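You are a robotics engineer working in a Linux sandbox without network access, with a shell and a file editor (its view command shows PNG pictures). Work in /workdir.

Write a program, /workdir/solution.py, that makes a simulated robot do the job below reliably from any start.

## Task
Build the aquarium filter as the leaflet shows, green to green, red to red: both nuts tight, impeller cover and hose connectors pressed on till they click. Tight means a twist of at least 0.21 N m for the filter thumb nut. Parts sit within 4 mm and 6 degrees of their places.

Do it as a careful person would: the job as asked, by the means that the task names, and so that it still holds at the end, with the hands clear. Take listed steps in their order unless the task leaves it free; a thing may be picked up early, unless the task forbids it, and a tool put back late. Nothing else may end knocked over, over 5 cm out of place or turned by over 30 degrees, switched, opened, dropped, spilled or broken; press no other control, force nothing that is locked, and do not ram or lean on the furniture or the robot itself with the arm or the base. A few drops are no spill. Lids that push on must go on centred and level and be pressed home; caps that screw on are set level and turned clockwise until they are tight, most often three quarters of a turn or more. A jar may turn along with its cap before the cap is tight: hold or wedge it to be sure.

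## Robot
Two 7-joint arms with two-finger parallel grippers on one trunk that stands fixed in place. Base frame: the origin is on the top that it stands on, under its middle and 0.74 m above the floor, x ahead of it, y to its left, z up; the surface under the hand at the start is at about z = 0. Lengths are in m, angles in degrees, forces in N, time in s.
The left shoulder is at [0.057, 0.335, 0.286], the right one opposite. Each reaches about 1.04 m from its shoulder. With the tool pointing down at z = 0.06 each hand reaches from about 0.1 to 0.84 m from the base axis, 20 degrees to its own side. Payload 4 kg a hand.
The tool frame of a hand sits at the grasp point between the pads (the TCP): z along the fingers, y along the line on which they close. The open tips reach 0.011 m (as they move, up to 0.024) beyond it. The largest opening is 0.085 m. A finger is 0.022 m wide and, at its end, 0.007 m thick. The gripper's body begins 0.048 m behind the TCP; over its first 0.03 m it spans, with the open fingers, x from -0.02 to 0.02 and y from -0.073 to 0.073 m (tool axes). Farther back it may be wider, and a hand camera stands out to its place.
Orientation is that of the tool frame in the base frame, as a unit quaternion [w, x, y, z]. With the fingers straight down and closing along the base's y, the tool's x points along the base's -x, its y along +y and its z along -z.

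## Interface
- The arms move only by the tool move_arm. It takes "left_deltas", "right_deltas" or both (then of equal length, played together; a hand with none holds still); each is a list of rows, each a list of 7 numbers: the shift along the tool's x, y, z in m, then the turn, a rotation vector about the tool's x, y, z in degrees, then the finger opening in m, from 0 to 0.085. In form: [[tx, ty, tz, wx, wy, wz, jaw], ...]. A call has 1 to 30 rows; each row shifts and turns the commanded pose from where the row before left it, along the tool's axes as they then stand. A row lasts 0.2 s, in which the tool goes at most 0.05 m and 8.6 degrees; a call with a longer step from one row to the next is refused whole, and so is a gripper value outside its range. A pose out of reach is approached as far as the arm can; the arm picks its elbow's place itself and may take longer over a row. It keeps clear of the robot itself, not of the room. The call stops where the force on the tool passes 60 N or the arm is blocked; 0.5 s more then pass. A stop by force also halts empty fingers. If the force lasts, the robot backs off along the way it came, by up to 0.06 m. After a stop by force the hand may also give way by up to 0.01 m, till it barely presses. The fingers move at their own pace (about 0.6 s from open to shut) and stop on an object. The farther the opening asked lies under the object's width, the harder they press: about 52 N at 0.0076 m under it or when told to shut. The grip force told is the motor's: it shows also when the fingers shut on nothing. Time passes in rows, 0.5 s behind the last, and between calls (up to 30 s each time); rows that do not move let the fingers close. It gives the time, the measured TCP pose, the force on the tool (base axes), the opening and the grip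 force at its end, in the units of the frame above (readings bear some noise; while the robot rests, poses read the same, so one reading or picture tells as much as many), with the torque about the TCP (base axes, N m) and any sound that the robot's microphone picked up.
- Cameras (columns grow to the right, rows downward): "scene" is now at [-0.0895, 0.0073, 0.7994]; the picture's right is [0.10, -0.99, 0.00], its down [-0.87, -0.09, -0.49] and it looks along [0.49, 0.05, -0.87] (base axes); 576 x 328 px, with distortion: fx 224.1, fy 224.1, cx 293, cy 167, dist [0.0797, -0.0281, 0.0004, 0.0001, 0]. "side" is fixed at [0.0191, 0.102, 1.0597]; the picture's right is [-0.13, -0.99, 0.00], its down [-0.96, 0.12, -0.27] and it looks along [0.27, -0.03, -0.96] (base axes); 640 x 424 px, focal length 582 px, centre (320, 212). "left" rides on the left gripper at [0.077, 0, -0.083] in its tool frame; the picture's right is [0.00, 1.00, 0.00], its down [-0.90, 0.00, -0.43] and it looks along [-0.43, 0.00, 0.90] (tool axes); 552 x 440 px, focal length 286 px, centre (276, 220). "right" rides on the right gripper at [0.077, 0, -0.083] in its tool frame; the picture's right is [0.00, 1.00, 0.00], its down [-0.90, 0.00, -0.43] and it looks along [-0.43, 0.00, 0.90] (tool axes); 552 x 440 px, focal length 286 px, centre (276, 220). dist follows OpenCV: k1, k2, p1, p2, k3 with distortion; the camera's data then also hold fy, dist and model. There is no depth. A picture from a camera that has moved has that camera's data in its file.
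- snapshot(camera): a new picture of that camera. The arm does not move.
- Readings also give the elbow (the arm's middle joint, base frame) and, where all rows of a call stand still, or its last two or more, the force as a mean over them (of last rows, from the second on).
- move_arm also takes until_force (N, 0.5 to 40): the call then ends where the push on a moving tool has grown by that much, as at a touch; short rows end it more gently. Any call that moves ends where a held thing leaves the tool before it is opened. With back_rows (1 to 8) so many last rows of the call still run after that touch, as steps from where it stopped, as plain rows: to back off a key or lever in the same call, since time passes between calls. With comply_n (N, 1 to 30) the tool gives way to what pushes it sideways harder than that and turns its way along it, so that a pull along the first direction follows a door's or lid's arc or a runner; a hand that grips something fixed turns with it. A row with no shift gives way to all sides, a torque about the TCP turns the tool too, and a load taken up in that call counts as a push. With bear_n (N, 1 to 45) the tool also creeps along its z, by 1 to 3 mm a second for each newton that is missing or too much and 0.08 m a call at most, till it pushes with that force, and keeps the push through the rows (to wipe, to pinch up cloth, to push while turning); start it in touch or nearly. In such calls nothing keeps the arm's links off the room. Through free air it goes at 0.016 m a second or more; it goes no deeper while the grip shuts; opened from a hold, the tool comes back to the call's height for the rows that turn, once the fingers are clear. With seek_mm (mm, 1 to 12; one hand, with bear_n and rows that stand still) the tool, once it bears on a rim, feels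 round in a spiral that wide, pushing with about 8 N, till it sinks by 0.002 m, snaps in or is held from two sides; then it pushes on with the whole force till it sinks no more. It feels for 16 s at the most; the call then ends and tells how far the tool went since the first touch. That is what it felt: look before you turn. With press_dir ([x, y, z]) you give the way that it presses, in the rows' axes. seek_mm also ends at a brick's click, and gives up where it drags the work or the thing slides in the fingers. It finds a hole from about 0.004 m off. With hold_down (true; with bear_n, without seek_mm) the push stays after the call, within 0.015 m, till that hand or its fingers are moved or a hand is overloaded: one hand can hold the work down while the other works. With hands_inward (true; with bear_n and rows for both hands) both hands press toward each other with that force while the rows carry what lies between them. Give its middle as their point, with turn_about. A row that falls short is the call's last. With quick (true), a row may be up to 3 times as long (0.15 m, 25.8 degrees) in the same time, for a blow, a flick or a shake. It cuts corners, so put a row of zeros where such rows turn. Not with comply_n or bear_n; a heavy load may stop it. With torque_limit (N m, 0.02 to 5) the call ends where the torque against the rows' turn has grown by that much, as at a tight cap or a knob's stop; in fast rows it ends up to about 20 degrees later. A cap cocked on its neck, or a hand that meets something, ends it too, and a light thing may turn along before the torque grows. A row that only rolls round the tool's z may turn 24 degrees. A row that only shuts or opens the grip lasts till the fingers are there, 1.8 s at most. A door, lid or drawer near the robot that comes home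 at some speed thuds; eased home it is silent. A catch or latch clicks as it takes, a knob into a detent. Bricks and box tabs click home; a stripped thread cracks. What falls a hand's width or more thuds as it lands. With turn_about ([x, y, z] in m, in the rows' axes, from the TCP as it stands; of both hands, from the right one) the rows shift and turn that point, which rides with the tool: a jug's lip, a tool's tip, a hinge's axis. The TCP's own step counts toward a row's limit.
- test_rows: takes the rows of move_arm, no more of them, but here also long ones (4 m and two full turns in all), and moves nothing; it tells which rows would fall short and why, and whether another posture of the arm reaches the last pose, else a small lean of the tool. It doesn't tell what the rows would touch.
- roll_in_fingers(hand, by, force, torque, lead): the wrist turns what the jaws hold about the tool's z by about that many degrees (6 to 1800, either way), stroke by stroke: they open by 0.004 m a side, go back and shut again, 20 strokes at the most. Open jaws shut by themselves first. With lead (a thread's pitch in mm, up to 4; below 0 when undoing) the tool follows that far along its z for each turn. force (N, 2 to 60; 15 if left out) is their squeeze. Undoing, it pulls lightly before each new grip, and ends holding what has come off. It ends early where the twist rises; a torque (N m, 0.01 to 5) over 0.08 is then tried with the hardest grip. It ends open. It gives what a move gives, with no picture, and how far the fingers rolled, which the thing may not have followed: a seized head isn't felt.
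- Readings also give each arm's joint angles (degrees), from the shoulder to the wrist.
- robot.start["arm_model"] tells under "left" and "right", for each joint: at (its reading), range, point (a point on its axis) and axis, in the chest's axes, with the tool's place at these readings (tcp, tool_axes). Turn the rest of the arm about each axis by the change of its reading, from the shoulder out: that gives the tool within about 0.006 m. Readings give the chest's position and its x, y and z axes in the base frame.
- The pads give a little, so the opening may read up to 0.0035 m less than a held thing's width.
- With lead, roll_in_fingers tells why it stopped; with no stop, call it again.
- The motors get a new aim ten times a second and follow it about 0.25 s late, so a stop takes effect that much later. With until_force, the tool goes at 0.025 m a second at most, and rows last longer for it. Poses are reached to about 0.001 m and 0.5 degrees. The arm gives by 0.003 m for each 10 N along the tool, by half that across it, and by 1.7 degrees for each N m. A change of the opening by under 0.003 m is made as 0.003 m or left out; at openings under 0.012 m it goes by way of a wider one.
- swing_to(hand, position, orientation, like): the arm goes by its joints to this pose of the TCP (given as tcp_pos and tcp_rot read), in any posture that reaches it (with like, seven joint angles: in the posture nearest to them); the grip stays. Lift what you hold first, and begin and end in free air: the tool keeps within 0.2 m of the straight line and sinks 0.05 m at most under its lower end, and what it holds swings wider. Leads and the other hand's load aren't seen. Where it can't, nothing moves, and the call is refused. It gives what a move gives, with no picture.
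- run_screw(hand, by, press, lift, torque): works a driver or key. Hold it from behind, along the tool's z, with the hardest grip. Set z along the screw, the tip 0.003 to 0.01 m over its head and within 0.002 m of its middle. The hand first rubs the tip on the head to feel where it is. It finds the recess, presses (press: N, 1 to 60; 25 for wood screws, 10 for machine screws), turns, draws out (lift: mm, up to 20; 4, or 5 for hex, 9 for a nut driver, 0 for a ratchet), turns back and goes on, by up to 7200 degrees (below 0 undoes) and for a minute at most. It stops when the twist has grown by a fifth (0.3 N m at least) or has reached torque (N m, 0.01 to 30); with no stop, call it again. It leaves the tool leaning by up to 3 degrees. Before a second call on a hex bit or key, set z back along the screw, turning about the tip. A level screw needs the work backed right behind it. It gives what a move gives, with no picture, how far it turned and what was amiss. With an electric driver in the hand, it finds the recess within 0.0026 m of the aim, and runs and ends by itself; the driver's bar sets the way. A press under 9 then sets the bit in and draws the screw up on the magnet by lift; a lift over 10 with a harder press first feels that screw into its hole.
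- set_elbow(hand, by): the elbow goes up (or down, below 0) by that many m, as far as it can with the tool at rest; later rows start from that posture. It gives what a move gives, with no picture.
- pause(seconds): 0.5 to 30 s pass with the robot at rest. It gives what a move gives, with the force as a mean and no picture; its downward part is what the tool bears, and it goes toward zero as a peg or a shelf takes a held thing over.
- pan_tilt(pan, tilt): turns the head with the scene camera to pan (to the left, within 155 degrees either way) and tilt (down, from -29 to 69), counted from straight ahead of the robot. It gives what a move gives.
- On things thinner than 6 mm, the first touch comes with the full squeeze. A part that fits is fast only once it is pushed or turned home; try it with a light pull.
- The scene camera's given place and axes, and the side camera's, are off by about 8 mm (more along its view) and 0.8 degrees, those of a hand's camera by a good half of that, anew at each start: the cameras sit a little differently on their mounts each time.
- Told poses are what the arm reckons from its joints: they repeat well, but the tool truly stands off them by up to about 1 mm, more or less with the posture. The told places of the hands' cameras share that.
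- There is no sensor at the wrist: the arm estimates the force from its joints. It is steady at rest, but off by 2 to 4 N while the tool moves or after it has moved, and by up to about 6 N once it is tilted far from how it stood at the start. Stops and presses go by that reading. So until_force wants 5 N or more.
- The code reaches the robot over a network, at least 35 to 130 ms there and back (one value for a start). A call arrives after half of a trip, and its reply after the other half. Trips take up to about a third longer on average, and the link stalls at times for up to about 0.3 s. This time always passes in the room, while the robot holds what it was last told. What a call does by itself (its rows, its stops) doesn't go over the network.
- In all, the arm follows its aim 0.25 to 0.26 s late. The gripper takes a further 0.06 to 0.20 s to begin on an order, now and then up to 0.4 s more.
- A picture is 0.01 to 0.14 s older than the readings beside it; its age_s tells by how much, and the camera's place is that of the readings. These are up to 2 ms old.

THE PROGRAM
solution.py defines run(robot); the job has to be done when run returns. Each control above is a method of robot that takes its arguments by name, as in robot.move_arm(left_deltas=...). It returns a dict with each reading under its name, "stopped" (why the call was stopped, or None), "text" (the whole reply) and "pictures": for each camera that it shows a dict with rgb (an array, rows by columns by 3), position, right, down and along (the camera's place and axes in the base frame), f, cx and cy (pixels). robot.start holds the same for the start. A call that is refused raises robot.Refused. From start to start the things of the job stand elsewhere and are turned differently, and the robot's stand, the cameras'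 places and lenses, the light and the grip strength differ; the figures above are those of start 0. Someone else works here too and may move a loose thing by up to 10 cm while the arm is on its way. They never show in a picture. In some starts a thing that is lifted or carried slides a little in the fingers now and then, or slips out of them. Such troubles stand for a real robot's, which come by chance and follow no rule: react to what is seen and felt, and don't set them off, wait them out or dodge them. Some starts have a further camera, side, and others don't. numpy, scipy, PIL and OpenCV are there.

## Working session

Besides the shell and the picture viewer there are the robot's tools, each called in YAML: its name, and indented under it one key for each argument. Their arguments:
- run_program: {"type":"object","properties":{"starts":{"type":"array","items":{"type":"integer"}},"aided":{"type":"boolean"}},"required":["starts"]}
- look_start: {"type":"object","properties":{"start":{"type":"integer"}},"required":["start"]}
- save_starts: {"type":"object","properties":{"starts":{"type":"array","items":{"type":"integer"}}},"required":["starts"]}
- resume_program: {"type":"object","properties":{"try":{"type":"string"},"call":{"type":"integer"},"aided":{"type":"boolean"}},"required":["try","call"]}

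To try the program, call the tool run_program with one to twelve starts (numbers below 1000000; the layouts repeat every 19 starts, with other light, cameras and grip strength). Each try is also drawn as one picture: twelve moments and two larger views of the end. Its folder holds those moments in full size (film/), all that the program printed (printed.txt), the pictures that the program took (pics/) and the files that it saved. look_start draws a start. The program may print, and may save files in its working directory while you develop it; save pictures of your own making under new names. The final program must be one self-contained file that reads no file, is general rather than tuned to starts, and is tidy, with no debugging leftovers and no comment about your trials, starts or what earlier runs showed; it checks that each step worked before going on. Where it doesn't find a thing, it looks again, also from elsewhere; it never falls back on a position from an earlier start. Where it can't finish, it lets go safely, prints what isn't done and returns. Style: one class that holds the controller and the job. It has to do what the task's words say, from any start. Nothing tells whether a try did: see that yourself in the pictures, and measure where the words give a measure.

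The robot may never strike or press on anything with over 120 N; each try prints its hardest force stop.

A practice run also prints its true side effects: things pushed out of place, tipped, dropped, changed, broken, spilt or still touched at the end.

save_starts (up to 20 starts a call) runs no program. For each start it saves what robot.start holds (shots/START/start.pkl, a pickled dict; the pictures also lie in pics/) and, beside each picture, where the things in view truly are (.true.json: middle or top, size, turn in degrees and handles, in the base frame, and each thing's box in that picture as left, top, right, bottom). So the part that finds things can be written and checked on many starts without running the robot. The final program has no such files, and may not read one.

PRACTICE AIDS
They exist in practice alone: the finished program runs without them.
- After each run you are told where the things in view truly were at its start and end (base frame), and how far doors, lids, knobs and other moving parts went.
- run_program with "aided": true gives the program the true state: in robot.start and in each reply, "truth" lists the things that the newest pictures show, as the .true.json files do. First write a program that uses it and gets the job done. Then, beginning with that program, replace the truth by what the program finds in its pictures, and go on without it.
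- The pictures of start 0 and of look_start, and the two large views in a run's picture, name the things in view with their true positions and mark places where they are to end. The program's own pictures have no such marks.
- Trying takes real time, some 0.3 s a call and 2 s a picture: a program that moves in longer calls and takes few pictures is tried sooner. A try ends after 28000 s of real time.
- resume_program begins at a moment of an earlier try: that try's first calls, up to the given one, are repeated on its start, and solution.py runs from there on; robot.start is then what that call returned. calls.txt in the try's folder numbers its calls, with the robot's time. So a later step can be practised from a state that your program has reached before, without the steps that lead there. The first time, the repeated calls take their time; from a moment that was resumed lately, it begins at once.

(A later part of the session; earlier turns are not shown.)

```bash
cd /workdir && cat src/a_geometry.py src/b_models.py
```

```text
import functools
import itertools
import math
from types import SimpleNamespace as Record

import cv2
import numpy as np
from scipy import ndimage
from scipy.spatial.distance import cdist
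from scipy.spatial.transform import Rotation

MM = 0.001
X, Y, Z = np.eye(3)


# ---------------------------------------------------------------- poses

def turn(axis, degrees):
    """Pose that turns about an axis through the origin."""
    return pose(rotation=cv2.Rodrigues(np.asarray(axis, float) * math.radians(degrees))[0])


def pose(x=0.0, y=0.0, z=0.0, rotation=None):
    result = np.eye(4)
    result[:3, 3] = x, y, z
    if rotation is not None:
        result[:3, :3] = rotation
    return result


def inverse(frame):
    return pose(*(-frame[:3, 3] @ frame[:3, :3]), frame[:3, :3].T)


def carry(frame, points):
    return np.asarray(points) @ frame[:3, :3].T + frame[:3, 3]


def nudge(twist):
    """Pose for a small shift (m) and rotation vector (rad)."""
    return pose(*twist[:3], cv2.Rodrigues(np.array(twist[3:], float))[0])


def twist_of(frame):
    return np.r_[frame[:3, 3], Rotation.from_matrix(frame[:3, :3]).as_rotvec()]


def adjoint(frame):
    """Matrix that rewrites a twist given in the frame into the axes that the frame is given in."""
    result = np.kron(np.eye(2), frame[:3, :3])
    result[:3, 3:] = np.cross(frame[:3, 3], frame[:3, :3].T).T
    return result


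def gap_between(first, second):
    """Distance (m) and angle (degrees) between two poses."""
    twist = twist_of(inverse(first) @ second)
    return np.linalg.norm(twist[:3]), math.degrees(np.linalg.norm(twist[3:]))


def heading(vector):
    return math.degrees(math.atan2(vector[1], vector[0]))


def angle(first, second):
    return math.degrees(math.atan2(np.linalg.norm(np.cross(first, second)), np.dot(first, second)))


# ---------------------------------------------------------------- shapes (sizes in mm)

def span(size):
    return np.array((-size, size) if np.isscalar(size) else size, float) * MM


def block(x, y, z, frame=np.eye(4), drawn=True):
    """Box; each extent is a range or a half size. Only drawn solids lend their edges to a fit."""
    ends = np.array([span(x), span(y), span(z)])
    return Record(frame=frame @ pose(*ends.mean(1)), half=np.diff(ends)[:, 0] / 2, radii=None, drawn=drawn)


def drum(z, radius, x=0, y=0, drawn=True):
    """Upright cylinder, or cone if two radii are given."""
    radii, ends = np.broadcast_to(np.array(radius, float) * MM, 2), span(z)
    half = np.array([radii.mean(), radii.mean(), (ends[1] - ends[0]) / 2])
    return Record(frame=pose(x * MM, y * MM, ends.mean()), half=half, radii=radii, drawn=drawn)


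def ring(z, radius, x=0, y=0):
    """Circle on a level face: the rim of a hole or of a painted disc."""
    return drum((z, z), radius, x, y)


def corners(solid):
    return carry(solid.frame, solid.half * list(itertools.product((-1, 1), repeat=3)))


def outline(solid, step):
    """Points on a solid's edges, each with the normals of the two faces that meet there."""
    rows = []
    if solid.radii is None:
        for along, first, second in ((0, 1, 2), (1, 2, 0), (2, 0, 1)):
            count = max(1, round(2 * solid.half[along] / step))
            places = np.outer((np.arange(count) + 0.5) * 2 / count - 1, np.eye(3)[along])
            for a, b in itertools.product((-1, 1), repeat=2):
                one, other = a * np.eye(3)[first], b * np.eye(3)[second]
                rows += [((place + one + other) * solid.half, one, other) for place in places]
    else:
        for side, radius in list(zip((-1, 1), solid.radii))[0 if solid.half[2] else 1:]:
            for phi in np.linspace(0, 2 * np.pi, max(12, round(2 * np.pi * radius / step)), endpoint=False):
                out = np.array([math.cos(phi), math.sin(phi), 0])
                rows.append((out * radius + side * solid.half[2] * Z, out, side * Z))
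    rows = np.array(rows) @ solid.frame[:3, :3].T
    rows[:, 0] += solid.frame[:3, 3]
    return rows


def shape(*solids, step=2.0):
    """Union of solids with the sampled edges that show on it."""
    bodies = [solid for solid in solids if solid.half[2] > 0]
    made = Record(solids=solids, step=step * MM,
                  frames=np.array([inverse(solid.frame) for solid in bodies]),
                  halves=np.array([solid.half for solid in bodies]),
                  round=np.array([solid.radii is not None for solid in bodies]))
    edges = [np.zeros((0, 3, 3))]
    for solid in solids:
        if solid.drawn:
            rows = outline(solid, made.step)
            if solid.half[2]:
                filled = sum(distance(made, rows[:, 0] + 0.3 * MM * (a * rows[:, 1] + b * rows[:, 2])) < 0
                             for a, b in ((1, 1), (1, -1), (-1, 1)))
                rows = rows[filled % 2 == 0]
            edges.append(rows)
    made.edges = np.concatenate(edges)
    made.corners = np.concatenate([corners(solid) for solid in bodies])
    return made


def lines(*ends, step=1.5):
    """Shape that consists of bare edges, each given by its two ends."""
    made, edges = shape(block(0.1, 0.1, 0.1), step=step), []
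    for start, end in np.array(ends) * MM:
        length = np.linalg.norm(end - start)
        frame = Rotation.align_vectors([(end - start) / length], [Z])[0].as_matrix()
        edges += [(point, frame[:, 0], frame[:, 1]) for point in np.linspace(start, end, round(length / made.step))]
    made.edges = np.array(edges)
    return made


def skin(form, step=6 * MM):
    """Points all over a shape's surface."""
    low, high = form.corners.min(0), form.corners.max(0)
    axes = [np.linspace(a, b, 2 + int((b - a) / step)) for a, b in zip(low, high)]
    points = np.stack(np.meshgrid(*axes), -1).reshape(-1, 3)
    return np.r_[points[np.abs(distance(form, points) + step / 2) < step * 0.51], form.edges[:, 0]]


def in_solids(form, points):
    """Points in the frame of each solid of a shape."""
    return points @ form.frames[:, :3, :3].transpose(0, 2, 1) + form.frames[:, None, :3, 3]


def distance(form, points):
    """Signed distance of points from a shape."""
    local = np.abs(in_solids(form, points))
    local[form.round, :, 0] = np.hypot(local[form.round, :, 0], local[form.round, :, 1])
    local[form.round, :, 1] = -1
    beyond = local - form.halves[:, None]
    return (np.linalg.norm(np.maximum(beyond, 0), axis=2) + np.minimum(beyond.max(2), 0)).min(0)


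def hidden(form, points, eye, swell):
    """Which points the shape, swollen by so much, hides from the eye."""
    start = in_solids(form, points)
    way = in_solids(form, eye[None]) - start + 1e-12
    half = np.maximum(form.halves + swell, 1e-6)[:, None]
    one, other = (-half - start) / way, (half - start) / way
    enter, leave = np.minimum(one, other), np.maximum(one, other)
    flat, drift = start[form.round, :, :2], way[form.round, :, :2]
    a, b = (drift ** 2).sum(2), (flat * drift).sum(2)
    root = np.sqrt(np.maximum(b ** 2 - a * ((flat ** 2).sum(2) - half[form.round, :, 0] ** 2), 0))
    enter[form.round, :, 0], leave[form.round, :, 0] = (-b - root) / a, (-b + root) / a
    return (np.maximum(enter.max(2), 0) < np.minimum(leave.min(2), 1)).any(0)


def edges_from(form, eye):
    """Edge points and their face normals that show from the eye, the sides of round solids included."""
    edges = [form.edges]
    for solid in form.solids:
        if solid.drawn and solid.radii is not None and solid.half[2] > form.step / 2:
            local = eye - solid.frame[:3, 3]
            spread = math.acos(min(1.0, solid.half[0] / (math.hypot(*local[:2]) + 1e-9)))
            count = max(1, round(2 * solid.half[2] / form.step))
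            share = (np.arange(count)[:, None] + 0.5) / count
            for phi in math.atan2(local[1], local[0]) + np.array([-spread, spread]):
                out = np.array([math.cos(phi), math.sin(phi), 0])
                low, high = (out * solid.radii[:, None] + np.outer((-1, 1), Z) * solid.half[2])
                points = solid.frame[:3, 3] + low + share * (high - low)
                normals = np.broadcast_to([out, np.cross(Z, out)], (count, 2, 3))
                edges.append(np.concatenate([points[:, None], normals], 1))
    edges = np.concatenate(edges)
    return edges[~hidden(form, edges[:, 0], eye, -0.25 * MM)]


EDGE_CONTRAST = 8.0
EDGE_NOISE = 1.0
ELBOW_SWINGS = np.tile(np.arange(-60, 61, 10), 2)
LEVEL = np.eye(4)
DOWN = pose(rotation=np.diag([-1.0, 1.0, -1.0]))
HANDS = ('left', 'right')
OTHER = {'left': 'right', 'right': 'left'}
PARKING = {'left': pose(0.25, 0.7, 0.42) @ turn(Z, -120) @ DOWN, 'right': pose(0.25, -0.7, 0.42) @ turn(Z, 120) @ DOWN}
OPEN = 0.085
BITE = 0.008
MOUNT = pose(0.077, 0, -0.083) @ turn(Y, -25.48) @ turn(Z, 90)
MOUNT_DOUBT = np.diag([0.003, 0.003, 0.007, *np.radians([0.4] * 3)])
BODY_MARGIN = 0.01
TRAVEL_HEIGHT = 0.2
SURVEY_HEIGHT = 0.42
SURVEY = [(0.25, 0.65, 180), (0.35, 0.7, -90), (0.3, 0.45, 0), (0.3, 0.38, 180), (0.55, 0.45, 180), (0.55, 0.12, 180),
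          (0.25, 0.12, 180), (0.35, 0, 90), (0.25, 0.12, 0)]
PITCH = 2
TIGHT = 0.3
TRIES = 7
KNOWN, WOOD, DARK, PALE, RED, ORANGE, YELLOW, GREEN, TEAL, BLUE = 2 ** np.arange(10)
WOOD_COLOUR = np.array([205, 160, 95], np.float32)
CELL = 0.004
MAP_CORNER, MAP_SIZE = np.array([-0.16, -0.96]), (240, 480)


def fingertip(gap):
    """How far the fingertips reach beyond the TCP at an opening."""
    return math.sqrt(0.0575 ** 2 - (gap / 2 - 0.0057) ** 2) - 0.033


CASE = shape(block((-119, -100), 45, (0, 70)), block((100, 119), 45, (0, 70)),
             block(100, (-45, -41), (0, 70)), block(100, (41, 45), (0, 70)), block(100, 41, (0, 6), drawn=False),
             block((41, 100), 41, (6, 60)), drum((60, 68), 19.5, 71), ring(68, 16.5, 71),
             drum((70, 120), 3, -110), drum((70, 120), 3, 110),
             *[block((x - 1.5, x + 1.5), y, (6, 68)) for x in (-56.4, -48.2, -2.7, 5.5) for y in ((-41, -37.3), (37.3, 41))], step=3)
LID = shape(block(119, 45, (0, 36)), block(21.5, 6, (36, 55.5)), *[s for x in (-58, 58) for s in
            (drum((36, 47.5), 7.1, x), ring(36.7, 17.4, x), ring(47.5, 4.4, x))], ring(36, 4.1, -110), ring(36, 4.1, 110), step=3)
FOAM = shape(block(18.9, 38.9, (0.3, 89.3)), step=3)
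CARBON = shape(block(15.2, 39.3, (0, 90)), step=3)
GRID = shape(block(2, 40, (0, 90)), step=3)
STAND = shape(block(65, 48, (0, 5)), drum((5, 22), 10.4, 45), ring(22, 8, 45),
              *[block((x - 1.5, x + 1.5), 35, (5, 26)) for x in (-54.5, -45.5, -9.5, -0.5)], step=3)
COVER = shape(drum((0, 20.5), 22), drum((20.5, 33), 8), ring(33, 5.3))
NUT = shape(drum((0, 4), 8, drawn=False), drum((4, 17), 13.5), ring(17, 3.5), step=1.5)
IMPELLER = shape(drum((0, 28), 7), drum((28, 30), 14.5), drum((30, 43), 4.9),
                 *[block(14.3, 1, (30, 43), turn(Z, a)) for a in (0, 60, 120)], step=1.5)
CONNECTOR = shape(drum((0, 22), 11.8), drum((22, 24.5), (11.8, 9)), ring(0, 7.7), drum((24.5, 30), 6.7),
                  *[drum((z, z + 6), (7.6, 6.3)) for z in (30, 36, 42)], step=1.5)


PADS = lines(*[((x0, side * y0, z0), (x1, side * y1, z1)) for side in (-1, 1) for x0, y0, z0, x1, y1, z1 in (
    (-11, 43.05, -25, -11, 43.05, 4), (-5, 43.05, 10.9, 5, 43.05, 10.9), (11, 44.3, -25, 11, 44.3, 5),
    (11, 49.55, -25, 11, 49.55, -5), (11, 45, -26.9, 11, 49, -26.9))])


@functools.lru_cache
def gripper(gap, whole=False):
    """The fingers and their linkage at an opening; whole, also the camera and the wrist."""
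    tip, side = fingertip(gap) / MM, gap / 2 / MM
    boxes = [(11, (side, side + 7), (tip - 38, tip)), (8, (side + 7, side + 11), (tip - 40, tip - 9)),
             (19, (side + 2, side + 17), (tip - 60, tip - 39)), (14, (side, side + 30), (tip - 60, tip - 46)),
             (20, (min(side, 10), 73), (-100, tip - 58))]
    solids = [block(x, sorted(way * np.array(y)), z, drawn=False) for x, y, z in boxes for way in (-1, 1)]
    solids += [block(32, 42, (-140, -64), drawn=False)]
    if whole:
        solids += [block((30, 97), 18, (-108, -66), drawn=False), block((30, 84), 47, (-168, -125), drawn=False),
                   drum((-350, -120), 49, drawn=False)]
    return shape(*solids)
```

```bash
cd /workdir && cat src/c_fit.py src/d_find.py
```

```text
# ---------------------------------------------------------------- fitting shapes to pictures

def project(view, points):
    local = carry(inverse(view.frame), points)
    depth = np.maximum(local[..., 2:], 1e-4)
    return local[..., :2] / depth * view.focal + view.centre


def sample(image, pixels, outside=0.0):
    """Bilinear values of an image at an array of (column, row) places."""
    flat = pixels.reshape(-1, pixels.shape[-2], 2).astype(np.float32)
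    values = cv2.remap(image, flat, None, cv2.INTER_LINEAR, borderValue=(outside,) * 3)
    return values.reshape(pixels.shape[:-1] + image.shape[2:])


def visible(view, points):
    """Which points lie inside the picture with nothing known in front of them."""
    pixels, eye, middle = project(view, points), view.frame[:3, 3], points.mean(0)
    shown = ((pixels > 4) & (pixels < 2 * view.centre - 4)).all(1)
    sight = np.linspace(eye, middle, 30)
    for form, frame in view.hiders:
        back = inverse(frame)
        near = carry(back, sight)
        apart = np.maximum(form.corners.min(0) - near, near - form.corners.max(0)).max(1).min()
        if shown.any() and apart < np.ptp(points, axis=0).max():
            shown[shown] = ~hidden(form, carry(back, points[shown]), carry(back, eye), 0.5 * MM)
    return shown


def probe(form, frame, view, reach):
    """Looks across each visible edge of a posed shape for edges in the picture.

    Gives how far (pixels) each edge point moves across its edge for a twist of the shape in its own
    frame, and for each half pixel up to the reach the weight and exact offset of a picture edge.
    """
    edges = edges_from(form, carry(inverse(frame), view.frame[:3, 3]))
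    edges = edges[visible(view, carry(frame, edges[:, 0]))]
    if not len(edges):
        return None
    pixels = project(view, carry(frame, edges[:, 0]))
    to_camera = inverse(view.frame) @ frame
    local = carry(to_camera, edges[:, 0])
    lens = np.concatenate([np.broadcast_to(np.eye(2), (len(local), 2, 2)), -local[:, :2, None] / local[:, 2:, None]], 2)
    lens = lens * view.focal / local[:, 2:, None] @ to_camera[:3, :3]
    along = (lens @ np.cross(edges[:, 1], edges[:, 2])[..., None])[..., 0]
    length = np.linalg.norm(along, axis=1, keepdims=True) + 1e-9
    along /= length
    across = along[:, ::-1] * (1, -1)
    shift = np.einsum('ni,nij->nj', across, lens)
    offsets = np.arange(-reach - 1, reach + 1.1, 0.5)
    line = pixels[:, None] + offsets[:, None] * across[:, None]
    profile = sum(sample(view.image, line + step * along[:, None]) for step in (-1, 0, 1)) / 3
    slope = np.linalg.norm(profile[:, 2:] - profile[:, :-2], axis=2)
    before, here, after = slope[:, :-2], slope[:, 1:-1], slope[:, 2:]
    peak = (here > before) & (here >= after)
    exact = offsets[2:-2] + np.where(peak, 0.25 * (before - after) / np.minimum(before + after - 2 * here, -1e-6), 0)
    return Record(moves=np.c_[shift, np.cross(edges[:, 0], shift)], offset=exact, edges=edges, pixels=pixels,
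                  weight=peak * here ** 2 / (here ** 2 + EDGE_CONTRAST ** 2),
                  share=np.minimum(1, length[:, 0] * form.step / 3))


def search(moves, probed, reach):
    """Step, in units of its own spread, that lays the most edge points on picture edges."""
    rng = np.random.default_rng(0)
    pick = rng.permutation(len(moves))[:400]
    moves, share, weight = moves[pick], probed.share[pick], probed.weight[pick].astype(np.float32)
    count, rows = moves.shape[1], np.arange(len(moves))
    steps, size = rng.normal(size=(3000, count)), 1.0
    for blur in (2.0, 1.4, 1.0, 0.7):
        bell = np.exp(-0.5 * (np.arange(-8, 9) / 2 / blur) ** 2)
        padded = np.pad(weight, ((0, 0), (8, 8)))
        field = np.max([value * padded[:, k:k + weight.shape[1]] for k, value in enumerate(bell)], 0)
        field[:, [0, -1]] = field.mean()
        bins = np.clip(np.rint(2 * (steps @ moves.T + reach)).astype(int), 0, field.shape[1] - 1)
        score = field[rows, bins] @ share / share.sum() - 0.004 * (steps ** 2).sum(1)
        best, size = steps[np.argsort(-score)[:20]], size * 0.4
        steps = np.r_[best, np.repeat(best, 50, 0) + rng.normal(size=(1000, count)) * size]
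    return best[0]


def settle(moves, probed, so_far, widths):
    """Least squares step to the nearest picture edges, and how well each edge point then agrees."""
    step = np.zeros(moves.shape[1])
    for width in widths:
        near = probed.weight * np.exp(-0.5 * ((probed.offset - (moves @ step)[:, None]) / width) ** 2)
        total = near.sum(1)
        weight = probed.share * total / (total + 0.15) / EDGE_NOISE ** 2
        aim = (near * probed.offset).sum(1) / (total + 1e-9)
        grip = (moves.T * weight) @ moves + np.eye(len(step))
        step = np.linalg.solve(grip, moves.T @ (weight * aim) - so_far)
    return step, near.max(1), grip


def merge(probes):
    return Record(**{key: np.concatenate([getattr(one, key) for one in probes])
                     for key in ('moves', 'offset', 'weight', 'share')})


def fit(form, frame, views, freedom, reach=12):
    """Moves a shape onto its edges in the views.

    The rows of freedom are the twists, in the shape's frame, that it may make, each as large as it is unsure.
    Gives the pose, the share of the edges that agree, and how many edge points were in view.
    """
    so_far, found = np.zeros(len(freedom)), Record(frame=frame, score=0.0, count=0)
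    for widths in ([None] if reach > 3 else []) + [(1.5, 1.2, 1.0), (1.0, 0.8, 0.7, 0.7)]:
        placed = frame @ nudge(so_far @ freedom)
        probes = [probe(form, placed, view, 4 if widths else reach) for view in views]
        if not any(probes):
            return found
        probed = merge([one for one in probes if one])
        moves = probed.moves @ freedom.T
        if widths is None:
            so_far = so_far + search(moves, probed, reach)
        else:
            step, agree, grip = settle(moves, probed, so_far, widths)
            so_far = so_far + step
    return Record(frame=frame @ nudge(so_far @ freedom), score=agree @ probed.share / probed.share.sum(),
                  count=probed.share.sum(), doubt=freedom.T @ np.linalg.inv(grip) @ freedom)


def loose(frame, shift, spin, lift=0.0, tip=0.0):
    """Freedom of a thing on a level top: shift and lift in m, spin and tip in degrees."""
    sizes = np.array([shift, shift, lift, *np.radians([tip, tip, spin])])
    return (np.kron(np.eye(2), frame[:3, :3]) * sizes[:, None])[sizes > 0]


# ---------------------------------------------------------------- finding things by their colours

def table_balance(images):
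    """Gains that bring the table, which fills most of the pictures, to its usual colour."""
    pixels = np.concatenate([image[::4, ::4].reshape(-1, 3) for image in images])
    hue, strength, value = cv2.cvtColor(pixels[None] / 255, cv2.COLOR_RGB2HSV)[0].T
    return WOOD_COLOUR / np.median(pixels[(abs(hue - 35) < 12) & (abs(strength - 0.55) < 0.25) & (value > 0.25)], 0)


def colours_in(image):
    """The class of each pixel of a balanced picture."""
    hue, strength, value = cv2.split(cv2.cvtColor(cv2.GaussianBlur(image, (0, 0), 0.6) / 255, cv2.COLOR_RGB2HSV))
    table = np.quantile(np.r_[hue[(abs(hue - 36) < 12) & (strength > 0.35) & (value > 0.3)], [35] * 500], 0.3)
    vivid = strength + 0.42 * value
    rules = ((DARK, value < 0.2),
             (BLUE, (abs(hue - 212) < 17) & (strength > 0.55) & (strength * value > 0.22)),
             (GREEN, (abs(hue - 122) < 30) & (strength > 0.4)),
             (TEAL, (abs(hue - 168) < 20) & (strength > 0.2)),
             (RED, (abs(hue - 188) > 175) & (strength > 0.4)),
             (ORANGE, (strength > 0.5) & (hue < np.where(vivid > 1.1, 33, 26))),
             (YELLOW, (hue > table + 5) & (hue < 65) & (vivid > 0.93)),
             (WOOD, (abs(hue - 40) < 20) & (strength > np.maximum(0.3, 0.8 - value / 2))),
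             (DARK, value < 0.37))
    return np.select([rule for _, rule in rules], [colour for colour, _ in rules], PALE).astype(np.uint16)


def silhouette(view, form, frame):
    """Which pixels a posed shape covers."""
    mask = np.zeros(view.image.shape[:2], np.uint8)
    for solid in form.solids:
        points = carry(frame, outline(solid, 0.01)[:, 0] if solid.radii is not None else corners(solid))
        if (carry(inverse(view.frame), points)[:, 2] > 0.005).all():
            cv2.fillConvexPoly(mask, cv2.convexHull(np.rint(project(view, points)).astype(np.int32)), 1)
    return mask


def grown(mask, pixels):
    return cv2.dilate(mask.astype(np.uint8), np.ones((2 * pixels + 1,) * 2, np.uint8)) > 0


def level_map(view, values, height):
    """What a picture shows of a level plane, on the grid of the table's map; zero where it shows nothing."""
    plane = np.array([[CELL, 0, MAP_CORNER[0]], [0, CELL, MAP_CORNER[1]], [0, 0, height], [0, 0, 1]])
    lens = np.array([[view.focal, 0, view.centre[0]], [0, view.focal, view.centre[1]], [0, 0, 1]])
    homography = lens @ (inverse(view.frame) @ plane)[:3]
    ahead = np.add.outer(np.arange(MAP_SIZE[1]) * homography[2, 1], np.arange(MAP_SIZE[0]) * homography[2, 0])
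    flags = cv2.INTER_NEAREST | cv2.WARP_INVERSE_MAP
    return cv2.warpPerspective(values, homography, MAP_SIZE, flags=flags) * (ahead + homography[2, 2] > 0)


def count_views(views, colours, height):
    """For each cell of a level plane, how many views show one of the colours there, and how many show it at all."""
    shown = np.array([level_map(view, view.colours, height) for view in views])
    return ((shown & colours) > 0).sum(0), (shown > KNOWN).sum(0)


def guesses(sort, rest, views):
    """Poses at which cuts through a resting part lie on its colours while the space round them does not."""
    reach, cuts = round(sort.size / CELL) + 4, []
    for colours, points in sort.marks:
        points = carry(rest, points)
        for height in np.quantile(points[:, 2], (0.15, 0.85)):
            cut = np.zeros((2 * reach + 1,) * 2, np.float32)
            near = np.rint(16 * (points[np.abs(points[:, 2] - height) < 0.006, :2] / CELL + reach))
            cv2.fillConvexPoly(cut, cv2.convexHull(near.astype(np.int32)), 1, shift=4)
            around = grown(cut, 3) & ~grown(cut, 1)
            hits, seen = count_views(views, colours, height)
            cuts.append((np.float32(hits / (seen + 0.5)), np.float32(cut / cut.sum() - 0.7 * around / around.sum())))
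    yaws = range(0, 360, 10 if reach < 20 else 6)
    turns = [cv2.getRotationMatrix2D((reach, reach), -yaw, 1) for yaw in yaws]
    scores = np.array([sum(cv2.filter2D(votes, -1, cv2.warpAffine(cut, turned, cut.shape)) for votes, cut in cuts)
                       for turned in turns]) / len(cuts)
    best = scores.max(0)
    peaks = np.argwhere((best == cv2.dilate(best, np.ones((7, 7)))) & (best > 0.2))
    for row, column in sorted(peaks, key=lambda peak: -best[tuple(peak)])[:6]:
        place = pose(*MAP_CORNER + CELL * np.array([column, row])) @ turn(Z, yaws[scores[:, row, column].argmax()])
        yield best[row, column], place @ rest
        if len(sort.twins) == 1 or sort.round and abs(rest[2, 2]) < 0.9:
            yield best[row, column], place @ turn(Z, 180) @ rest


def colours_at(view, points):
    """The colours that a view shows at points; zero where they are out of sight."""
    pixels = project(view, points)[None].astype(np.float32)
    return cv2.remap(view.colours, pixels, None, cv2.INTER_NEAREST)[0] * visible(view, points)


def views_on(sort, frame, views):
    """The views that show a posed part best, and the largest share of it that any of them shows."""
    points = carry(frame, sort.skin[::1 + len(sort.skin) // 40])
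    shares = np.array([(colours_at(view, points) > KNOWN).mean() for view in views])
    worth = shares / [np.linalg.norm(view.frame[:3, 3] - frame[:3, 3]) for view in views]
    return [views[k] for k in np.argsort(-worth)[:5] if worth[k] >= 0.3 * worth.max()], shares.max()


def fill(sort, frame, views):
    """Share of a posed part and of its marks that the views show in the right colours."""
    shares = []
    for colours, points in sort.marks:
        inner = carry(frame, 0.8 * points[::1 + len(points) // 150] + 0.2 * points.mean(0))
        shown = np.concatenate([colours_at(view, inner) for view in views])
        shaded = colours | DARK if colours & PALE else colours
        shares.append((((shown & shaded) > 0).sum() + 3) / ((shown > KNOWN).sum() + 4))
    return np.mean(shares)


def match(sort, frame, views, freedom, reach=12):
    """Fits a part near a pose on the views that show it best, and tells whether it is there."""
    views = views_on(sort, frame, views)[0]
    found = fit(sort.form, frame, views, freedom, reach)
    found.fill = fill(sort, found.frame, views)
    found.there = found.score > 0.42 and found.fill > 0.5
    found.worth = found.score + found.fill / 2
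    return found


def play(sort, frame, shift, lift=0.0):
    """Freedom of a part to shift, to turn by as much as moves its outline that far, and to lean unless it stands flat."""
    spin = 0 if sort.round and abs(frame[2, 2]) > 0.9 else math.degrees(shift / sort.size)
    return loose(frame, shift, spin, lift, 0.05 if frame[2, 2] > 0.9 and frame[2, 3] < 0.003 else 1.5)


def best_of(matches):
    return max((found for found in matches if found.there), key=lambda found: found.worth, default=None)


def halo(sort, frame, views):
    """Share of the space round a posed part that the views show in the part's colours."""
    masks = [silhouette(view, sort.form, frame) for view in views]
    around = np.concatenate([view.colours[grown(mask, 6) & ~grown(mask, 2)] for view, mask in zip(views, masks)])
    return ((around & sort.colours) > 0).sum() / ((around > 0).sum() + 1)


def hunt(sort, views, likely=()):
    """Looks for a part at the likely poses, and then all over the views in any way that it can lie."""
    def shown(frames):
        matches = [match(sort, frame, views, play(sort, frame, 0.004), 8) for frame in frames]
        return [found for found in matches if found.there and views_on(sort, found.frame, views)[1] > 0.15]

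    found = best_of(shown(likely))
    if found and found.score > 0.55:
        return found
    ranked = sorted(((2 * score + fill(sort, frame, views_on(sort, frame, views)[0]), frame)
                     for rest in sort.rests for score, frame in guesses(sort, rest, views)), key=lambda guess: -guess[0])
    others = [other for other in shown(frame for _, frame in ranked[:10])
              if halo(sort, other.frame, views_on(sort, other.frame, views)[0]) < 0.45]
    return best_of(others + [found] if found else others)


def blank_out(view, balls):
    """Marks what the balls cover in a view as not shown."""
    local = carry(inverse(view.frame), balls[:, :3])
    for pixel, place, radius in zip(project(view, balls[:, :3]), local, balls[:, 3]):
        if place[2] > 0.12:
            size = view.focal * radius * np.linalg.norm(place) / place[2] ** 2
            cv2.circle(view.colours, np.rint(pixel).astype(int).tolist(), round(size), 0, -1)


def wipe(views, sort, frame):
    """Marks a part as known in the views, so that it is not found again."""
    for view in views:
        view.colours[grown(silhouette(view, sort.form, frame), 2) & (view.colours > 0)] = KNOWN
        view.hiders.append((sort.form, frame))


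def leftovers(views):
    """Balls on the surface of all that still stands out from the table in the views."""
    heights, solid = np.arange(0.008, 0.3, 2 * CELL), []
    for height in heights:
        wood, seen = count_views(views, WOOD | YELLOW, height)
        free = wood + (height > 0.04) * count_views(views, KNOWN, height)[0]
        filled = (seen - wood >= 2) & (free <= 0.25 * (seen - wood))
        solid.append(cv2.morphologyEx(np.uint8(filled), cv2.MORPH_OPEN, np.ones((3, 3))))
    solid = np.array(solid)[:, ::2, ::2] > 0
    pieces = ndimage.label(solid)[0]
    solid &= np.isin(pieces, pieces[0])
    level, row, column = np.nonzero(solid & ~ndimage.binary_erosion(solid, border_value=1))
    return np.c_[MAP_CORNER + 2 * CELL * np.c_[column, row], heights[level], np.full(len(level), 1.5 * CELL)]
```

```bash
cd /workdir && cat src/e_arm.py src/f_parts.py src/g_builder.py
```

```text
# ---------------------------------------------------------------- arm kinematics

def spins(axis, degrees):
    """Rotation matrices about one axis for an array of angles."""
    cross = np.cross(np.eye(3), axis)
    radians = np.radians(degrees)[..., None, None]
    return np.eye(3) + np.sin(radians) * cross + (1 - np.cos(radians)) * (cross @ cross)


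def arm_chain(model, chest):
    """The told arm model, stretched out to zero joint angles."""
    back, axes, points = np.eye(4), [], []
    for axis, point, reading in zip(model['axis'], model['point'], model['at']):
        axes.append(back[:3, :3] @ axis / np.linalg.norm(axis))
        points.append(carry(back, np.add(point, chest)))
        back = pose(*points[-1]) @ turn(axes[-1], -reading) @ pose(*-points[-1]) @ back
    tool = back @ pose(*np.add(model['tcp'], chest), np.transpose(model['tool_axes']))
    return Record(axes=np.array(axes), points=np.array(points), tool=tool, limits=np.array(model['range']))


def forward(chain, joints):
    """Tool poses and the places of the joints for an array of joint angles."""
    rotation = np.eye(3)
    places = [np.broadcast_to(chain.points[0], joints.shape[:-1] + (3,))]
    for k, link in enumerate(np.diff(np.r_[chain.points, [chain.tool[:3, 3]]], axis=0)):
        rotation = rotation @ spins(chain.axes[k], joints[..., k])
        places.append(places[-1] + rotation @ link)
    tools = np.zeros(joints.shape[:-1] + (4, 4))
    tools[..., :3, :3], tools[..., :3, 3], tools[..., 3, 3] = rotation @ chain.tool[:3, :3], places[-1], 1
    return tools, np.stack(places[:-1], -2)


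def postures(chain, tools):
    """Joint angles for each tool pose, each swing of the elbow and both bends of the shoulder.

    Also gives how many degrees each posture keeps from the joints' limits (below zero: out of reach).
    """
    tools = np.asarray(tools)[:, None]
    shoulder = np.r_[chain.points[0, :2], chain.points[1, 2]]
    upper, lower, hand = np.diff(np.r_[chain.points[1::2, 2], chain.tool[2, 3]])
    swing, bend = np.radians(ELBOW_SWINGS)[:, None], np.repeat((1, -1), len(ELBOW_SWINGS) // 2)
    aim = tools[..., :3, 3] + 0 * swing
    for _ in range(3):
        line = aim - hand * tools[..., :3, 2] - shoulder
        reach = np.linalg.norm(line, axis=-1, keepdims=True)
        unit = line / reach
        side = np.cross(unit, Z)
        side /= np.linalg.norm(side, axis=-1, keepdims=True) + 1e-9
        lean = np.clip((upper ** 2 + reach ** 2 - lower ** 2) / (2 * upper * reach), -1, 1)
        elbow = lean * unit + np.sqrt(1 - lean ** 2) * (np.cos(swing) * np.cross(side, unit) + np.sin(swing) * side)
        rotation, joints = np.eye(3), []
        for k, way, sign in ((0, elbow, bend), (2, line - upper * elbow, 1), (4, tools[..., :3, 2], 1)):
            way = (way[..., None, :] @ rotation)[..., 0, :]
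            fall = np.cross(chain.axes[k + 1], Z)
            joints.append(np.degrees(np.arctan2(sign * (way @ np.cross(chain.axes[k], fall)), sign * (way @ fall))))
            joints.append(sign * np.degrees(np.arctan2(np.hypot(way[..., 0], way[..., 1]), way[..., 2])))
            rotation = rotation @ spins(chain.axes[k], joints[-2]) @ spins(chain.axes[k + 1], joints[-1])
        way = (tools[..., None, :3, 0] @ rotation)[..., 0, :]
        joints.append(np.degrees(np.arctan2(way @ np.cross(chain.axes[6], chain.tool[:3, 0]), way @ chain.tool[:3, 0])))
        joints = np.stack(joints, -1)
        miss = tools[..., :3, 3] - forward(chain, joints)[0][..., :3, 3]
        aim = aim + miss
    room = np.minimum(joints - chain.limits[:, 0], chain.limits[:, 1] - joints)
    room[..., 3] = np.minimum(room[..., 3], joints[..., 3] - 20)
    return joints, np.where(np.linalg.norm(miss, axis=-1) < 0.01, room.min(-1), -1)


# ---------------------------------------------------------------- the parts and their places

def grips(width, tip, squeeze, leans, yaws=(0,), fits=True, base=LEVEL):
    """Ways to hold a part, each with the tool's pose in the part's frame.

    The fingers close on the width, by squeeze more than that, and reach down to the height tip over the base (all in
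    mm). They lean about the line on which they close. With a grip that fits, the part can go into the filter.
    """
    made = []
    for yaw, lean in itertools.product(yaws, sorted({sign * lean for lean in leans for sign in (1, -1)})):
        corner = BITE * abs(math.cos(math.radians(lean))) + 11 * MM * abs(math.sin(math.radians(lean)))
        pinch = base @ turn(Z, yaw) @ pose(z=tip * MM + corner) @ turn(Y, lean)
        made.append(Record(frame=pinch @ pose(z=fingertip(width * MM) - BITE) @ DOWN, width=width * MM,
                           squeeze=squeeze * MM, lean=abs(lean), fits=fits))
    return made


def kind(form, colours, marks=(), tilts=(LEVEL,), yaws=(0,), holds=(), entry=0):
    """A sort of part: how it looks, how it can lie, and how it is held.

    Marks are colours with the shapes that show them. Turned by the yaws it looks the same, and a plain box does so
    upside down too. Entry is how far (mm) over its seat it first meets the filter.
    """
    rim = np.concatenate([outline(solid, 0.002)[:, 0] for solid in form.solids])
    middle, upright = (rim.min(0) + rim.max(0)) / 2, [turn(Z, yaw) for yaw in yaws]
    overturned = [twin @ pose(z=2 * middle[2]) @ turn(Y, 180) for twin in upright if len(form.solids) == 1]
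    rests = [pose(*-carry(tilt, middle)[:2], -carry(tilt, rim)[:, 2].min()) @ tilt for tilt in tilts]
    return Record(form=form, skin=skin(form), middle=middle, size=np.linalg.norm((rim - middle), axis=1).max(),
                  colours=colours, marks=[(shown, skin(mark)) for shown, mark in ((colours, form), *marks)], rests=rests,
                  upright=upright, twins=upright + overturned, round=len(yaws) > 6, grips=holds, entry=entry * MM)


def with_part(sort, part, seat):
    """The filter's kind once a part sits in it; of the added parts only the lid lends its edges to a fit."""
    added = [Record(**{**vars(solid), 'frame': seat @ solid.frame, 'drawn': solid.drawn and part.form is LID})
             for solid in part.form.solids]
    grown_up = kind(shape(*sort.form.solids, *added, step=3), sort.colours)
    grown_up.rests = sort.rests
    return grown_up


def medium(form, colours, thickness, squeeze):
    return kind(form, colours, tilts=(LEVEL, turn(Y, 90), turn(X, 90)), yaws=(0, 180), entry=90,
                holds=grips(78.7, 70, squeeze, (0, 15, 30, 45)) + grips(78.7, 60, squeeze, (60, 90), fits=False)
                + grips(thickness, 65, min(squeeze, 10), (0, 30, 45, 60, 90), [90], False))


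def connector(colours):
    by_barbs, by_socket = grips(15, 26, 6, [0]), grips(23.6, 1.5, 4, (20, 40, 50, 60, 80, 100, 120), fits=False)
    by_ends = grips(48, -6, 4, (0, 15), (90, 270), False, pose(z=24 * MM) @ turn(Y, 90))
    return kind(CONNECTOR, colours, tilts=(LEVEL, turn(Y, 101)), yaws=ALL_ROUND, holds=by_barbs + by_socket + by_ends, entry=11)


ALL_ROUND = range(0, 360, 30)
TUMBLING = (20, 35, 45, 55, 75, 90, 105, 120, 135)
KINDS = {
    'case': kind(CASE, PALE | DARK | ORANGE | BLUE | RED | GREEN,
                 holds=[grip for y in (-43, 43) for grip in grips(4, 52, 4, (0, 20), (0, 180), False, pose(-25 * MM, y * MM))]),
    'lid': kind(LID, DARK | RED | GREEN, [(RED, shape(drum((36, 38), 16, 58))), (GREEN, shape(drum((36, 38), 16, -58)))],
                (LEVEL, turn(X, 90), turn(X, -90)), holds=grips(43, 38, 7, (0, 15, 30, 45), (90, 270)), entry=50),
    'carbon cartridge': medium(CARBON, ORANGE, 30.4, 3),
    'blue foam': medium(FOAM, BLUE, 38.8, 20),
    'black foam': medium(FOAM, DARK, 38.8, 20),
    'stand': kind(STAND, TEAL | PALE | DARK, [(TEAL, shape(block((5, 65), 48, (0, 5))))]),
    'grid': kind(GRID, PALE | DARK, tilts=[turn(Y, 90)], yaws=(0, 180), holds=grips(80, 70, 3, (0, 15, 30, 45)), entry=64),
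    'cover': kind(COVER, PALE, tilts=[turn(Y, tilt) for tilt in (0, 90, 138, 180)], yaws=ALL_ROUND, entry=15,
                  holds=grips(16, 21.5, 6, [0]) + grips(44, 1.5, 4, TUMBLING, fits=False)),
    'nut': kind(NUT, PALE, tilts=[turn(Y, tilt) for tilt in (0, 90, 180)], yaws=ALL_ROUND, entry=14,
                holds=grips(27, 4, 4, [0]) + grips(27, 1.5, 4, TUMBLING, fits=False)),
    'impeller': kind(IMPELLER, YELLOW | DARK, [(YELLOW, shape(drum((28, 43), 12)))], 
                     [turn(Y, tilt) for tilt in (0, 76, 180)], range(0, 360, 60),
                     grips(26, 36, 2.5, [0]) + grips(28, 20, 5, TUMBLING, fits=False)
                     + grips(14, 1.5, 4, (75, 90, 105), fits=False), entry=36),
    'red connector': connector(RED),
    'green connector': connector(GREEN),
}
STAND_SLOTS = (pose(-5 * MM, 0, 5 * MM), pose(-50 * MM, 0, 5 * MM))
LEAFLET = [('impeller', 71, 32.5), ('cover', 71, 60.5), ('grid', 1.4, 6), ('grid', -52.3, 6), ('carbon cartridge', 24, 6),
           ('blue foam', -25.4, 6), ('black foam', -79, 6), ('lid', 0, 70), ('nut', 110, 106), ('nut', -110, 106),
           ('red connector', 58, 106.7), ('green connector', -58, 106.7)]


def in_fingers(load, views, slides, swivels):
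    """Fits a held part, starting from slides along the fingers and swivels between them; small changes are preferred."""
    sort, tool = load.part.sort, views[0].tool
    if sort.form is FOAM:
        half = np.where(np.abs(load.hold[1, :3]) > 0.7, views[0].gap / 2, FOAM.halves[0]) / MM
        sort = Record(**{**vars(sort), 'form': shape(block(*half, pose(*sort.middle)), step=3)})
    pinch, fits = pose(z=fingertip(load.grip.width) - BITE), []
    before = inverse(pinch) @ load.hold
    for slide, swivel in itertools.product(slides, swivels):
        start = pose(z=slide) @ turn(Y, swivel) @ before
        freedom = np.diag([0.002, 0.0002, 0.002, *np.radians([0.3, 2.5, 0.5])]) @ adjoint(inverse(start)).T
        found = fit(sort.form, tool @ pinch @ start, views, freedom, 14)
        shift, turned = gap_between(tool @ pinch, found.frame @ inverse(before))
        found.fill = fill(sort, found.frame, views)
        found.worth = found.score + (found.fill - halo(sort, found.frame, views)) / 3 - 3 * shift - turned / 250
        fits.append(found)
    return max(fits, key=lambda found: found.worth)


def raised(frame, height):
    return pose(z=height) @ frame


def at_height(frame, height):
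    return raised(frame, height - frame[2, 3])


def beads(points, radius):
    """Balls (x, y, z, radius) strung closely along a line through the points."""
    string = np.concatenate([np.linspace(a, b, 2 + int(np.linalg.norm(np.subtract(b, a)) / 0.02))
                             for a, b in itertools.pairwise(points)])
    return np.c_[string, np.full(len(string), radius)]


def clearance(form, frames, balls):
    """How far the shape keeps from the balls, at each of its poses."""
    low, high = form.corners.min(0), form.corners.max(0)
    gaps = []
    for frame in frames:
        local = carry(inverse(frame), balls[:, :3])
        near = (np.maximum(low - local, local - high).max(1) - balls[:, 3]) < 0.04
        gaps.append((distance(form, local[near]) - balls[near, 3]).min(initial=0.04))
    return np.array(gaps)


def lowest(form, frame):
    return carry(frame, form.corners)[:, 2].min()


def points_down(tool):
    """Whether a tool pose reaches down steeply enough, with its fingers closing along a level line."""
    return tool[2, 2] < -0.42 and abs(tool[2, 1]) < 0.25


# ---------------------------------------------------------------- the robot and its job

class FilterBuilder:
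    """Drives the two arms and builds the filter. A setback raises RuntimeError, and the step is tried again."""

    def __init__(self, robot):
        self.robot, self.reading = robot, robot.start
        self.chains = {hand: arm_chain(robot.start['arm_model'][hand], robot.start['chest position']) for hand in HANDS}
        self.aims = {hand: self.tool(hand) for hand in HANDS}
        self.jaw = {hand: OPEN for hand in HANDS}
        self.cameras = {}
        self.hand, self.load, self.clicked = 'right', None, False
        self.parts = [Record(name=name, sort=sort, frame=None, lost=True)
                      for name, sort in KINDS.items() for _ in range(2 if name in ('grid', 'nut') else 1)]
        self.filter = self.parts[0]
        self.clutter = np.zeros((0, 4))
        self.spots = np.zeros((0, 2))
        self.bodies = {hand: self.body(hand) for hand in HANDS}
        self.tried = []

    # ------------------------------------------------------------ controller

    @staticmethod
    def expect(condition, trouble):
        if not condition:
            raise RuntimeError(trouble)

    def call(self, control, **arguments):
        self.reading = getattr(self.robot, control)(**arguments)
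        self.clicked |= any(word in str(self.reading.get('heard')) for word in ('snap', 'click'))
        return self.reading['stopped']

    def tool(self, hand=None):
        hand = hand or self.hand
        w, x, y, z = self.reading[hand + '_tcp_rot']
        return pose(*self.reading[hand + '_tcp_pos'], Rotation.from_quat([x, y, z, w]).as_matrix())

    def joints(self, hand):
        return np.array(self.reading[hand + '_joint angles'])

    def felt(self, name):
        return self.reading[f'{self.hand}_{name}']

    @property
    def aim(self):
        """The commanded pose of the working hand, which the rows of its next call start from."""
        return self.aims[self.hand]

    def follow(self, goal):
        shift, turned = gap_between(goal, self.tool())
        self.aims[self.hand] = goal if shift < 0.0025 and turned < 1.2 else self.tool()

    def glide(self, goal, pace=0.035, **options):
        """Moves the tool straight to the goal, by the pace (m) a row at most; tells why it stopped short, if it did."""
        start = self.aim
        twist = twist_of(inverse(start) @ goal)
        count = max(1, math.ceil(max(np.linalg.norm(twist[:3]) / pace, np.linalg.norm(twist[3:]) / 0.12) - 1e-6))
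        rows = np.array([[*(twist[:3] @ nudge(twist * k / count)[:3, :3] / count), *np.degrees(twist[3:] / count),
                          self.jaw[self.hand]] for k in range(count)])
        for first in range(0, count, 30):
            stopped = self.call('move_arm', **{self.hand + '_deltas': rows[first:first + 30].tolist()}, **options)
            if 'left the tool' in str(stopped) and self.grasps():
                self.aims[self.hand] = self.tool()
                return self.glide(goal, pace, **options)
            if stopped:
                got = (inverse(start) @ self.tool())[:3, 3]
                goal = start @ nudge(twist * (got @ twist[:3]) / (twist[:3] @ twist[:3] + 1e-12))
                break
        self.follow(goal)
        return stopped

    def move(self, goal, pace=0.035):
        stopped = self.glide(goal, pace)
        self.expect(not stopped, stopped)
        self.expect(gap_between(goal, self.tool())[0] < 0.006, 'the hand fell short')

    def feel(self, goal, pace, force):
        """Moves till the push has grown by the force; tells whether it met something."""
        stopped = self.glide(goal, pace, until_force=force)
        self.expect('left the tool' not in str(stopped), stopped)
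        return bool(stopped)

    def bear(self, force, **options):
        """Pushes straight down with a force for a while."""
        self.call('move_arm', **{self.hand + '_deltas': [[0] * 6 + [self.jaw[self.hand]]] * 5}, bear_n=force,
                  press_dir=(-Z @ self.aim[:3, :3]).tolist(), **options)
        self.aims[self.hand] = self.tool()

    def ease(self):
        """Takes back a push that the arm still keeps up."""
        self.glide(raised(self.aim, max(0.0, self.felt('wrist_force')[2] - 2) * 0.0003))

    def set_jaw(self, gap):
        self.jaw[self.hand] = float(np.clip(gap, 0, OPEN))
        self.glide(self.aim)

    def grasps(self):
        return self.felt('finger_force') > 1.5 and self.felt('finger_gap') > 0.002

    def swing(self, goal, joints):
        x, y, z, w = Rotation.from_matrix(goal[:3, :3]).as_quat().tolist()
        stopped = self.call('swing_to', hand=self.hand, position=goal[:3, 3].tolist(), orientation=[w, x, y, z],
                            like=joints.tolist())
        self.follow(goal)
        self.expect(not stopped, stopped)

    # ------------------------------------------------------------ keeping clear

    def frame_balls(self):
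        """Balls that fill the mast and the arms' pedestals."""
        mast = turn(Z, self.reading['head pan, tilt'][0])
        return np.concatenate([
            beads([(0, 0, 0), (0, 0, 0.07)], 0.047), beads(carry(mast, [(-0.11, 0, 0.1), (0.055, 0, 0.1)]), 0.028),
            beads(carry(mast, [(0, 0, 0.1), (-0.12, 0, 0.8)]), 0.025),
            *[beads([chain.points[0] * (1, 1, 0), chain.points[1]], 0.052) for chain in self.chains.values()]])

    def body(self, hand):
        """Balls that fill the robot's frame and the other arm where it is parked."""
        other = self.chains[OTHER[hand]]
        joints, room = postures(other, [PARKING[OTHER[hand]]])
        tool, places = forward(other, joints[0, room[0].argmax()])
        return np.r_[self.frame_balls(), beads([*places[1::2], tool[:3, 3]], 0.06)]

    def standing(self, but=None):
        """The parts whose places are known, save the one in the hand."""
        return [part for part in self.parts if not part.lost and part is not but and not (self.load and part is self.load.part)]

    def things(self, but=None):
        """Balls that stand for all that is on the table."""
        skins = [np.pad(carry(part.frame, part.sort.skin), ((0, 0), (0, 1))) for part in self.standing(but)]
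        return np.concatenate([self.clutter, *skins])

    def stances(self, hand, goals, rise):
        """For each goal and posture, the joint angles so far over it and how awkward it is to go down from there."""
        joints, room = postures(self.chains[hand], [raised(goal, height) for goal in goals for height in (0, rise)])
        links = forward(self.chains[hand], joints)[1][..., 3:6:2, :]
        forearm = np.linspace(links[..., 0, :], links[..., 1, :], 5)
        body = self.bodies[hand][np.linalg.norm(self.bodies[hand][:, :2] - self.chains[hand].points[0, :2], axis=1) > 0.02]
        apart = (cdist(forearm.reshape(-1, 3), body[:, :3]) - body[:, 3]).min(1).reshape(forearm.shape[:-1]).min(0)
        cost = (np.where(room > 3, np.maximum(25 - room, 0) / 10, np.inf) + np.abs(ELBOW_SWINGS) / 60
                + np.abs(joints[..., [0, 2, 6]]).sum(-1) / 400 + np.maximum(0.11 - apart, 0) * 60)
        return joints[1::2], cost.reshape(len(goals), 2, -1).max(1)

    def easiest(self, hand, goals, gap, but=None):
        """Cost and number of the tool pose that is easiest to go down to with this opening."""
        numbers = [k for k, goal in enumerate(goals) if points_down(goal)]
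        best = (np.inf, None)
        if numbers:
            costs = self.stances(hand, [goals[k] for k in numbers], 0.16)[1].min(1)
            whole, balls = gripper(gap, True), np.r_[self.things(but), self.bodies[hand] + (0, 0, 0, BODY_MARGIN)]
            for cost, k in sorted(zip(costs, numbers)):
                if cost + 1 < best[0] and lowest(whole, goals[k]) > 0:
                    room = clearance(whole, [raised(goals[k], height) for height in (0, 0.02, 0.05, 0.1, 0.17)], balls).min()
                    if room > 0.0007:
                        best = min(best, (cost + 0.02 / min(room, 0.02), k))
        return best

    def travel(self, hand, goal):
        """Gets the other arm out of the way and brings the hand straight over the goal."""
        self.park(OTHER[hand])
        self.hand = hand
        self.cross(goal)

    def park(self, hand):
        if gap_between(self.tool(hand), PARKING[hand])[0] > 0.02:
            self.hand = hand
            self.cross(PARKING[hand])

    def routes(self, goal):
        """Swings to a pose over the goal that clear all on the table, the lowest and easiest first."""
        chain, balls = self.chains[self.hand], self.things()
        balls = balls[balls[:, 2] > 0.05]
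        forms = [(gripper(self.jaw[self.hand], True), LEVEL)]
        if self.load and self.load.hand == self.hand:
            forms.append((self.load.part.sort.form, self.load.hold))
        for height in TRAVEL_HEIGHT + np.arange(8) * 0.04:
            start = at_height(self.aim, max(height, self.aim[2, 3]))
            end = at_height(goal, max(height, goal[2, 3]))
            first = postures(chain, [start])[0][0]
            first = first[np.abs(first - self.joints(self.hand)).sum(1).argmin()]
            (lasts,), (cost,) = self.stances(self.hand, [goal], end[2, 3] - goal[2, 3])
            cost = cost + np.abs(lasts - first).sum(1) / 600
            for k in np.argsort(cost)[:min(3, np.isfinite(cost).sum())]:
                path = forward(chain, np.linspace(first, lasts[k], 24))[0]
                if min(clearance(form, path @ hold, balls).min() for form, hold in forms) > 0.03:
                    yield start, end, lasts[k]

    def cross(self, goal):
        """Goes up and across, and ends straight over the goal."""
        for start, end, joints in self.routes(goal):
            if start[2, 3] > self.aim[2, 3] + 0.002:
                stopped = self.glide(start)
                self.expect(not stopped, stopped)
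            try:
                return self.swing(end, joints)
            except self.robot.Refused:
                continue
        raise RuntimeError(f'the {self.hand} hand finds no way')
```

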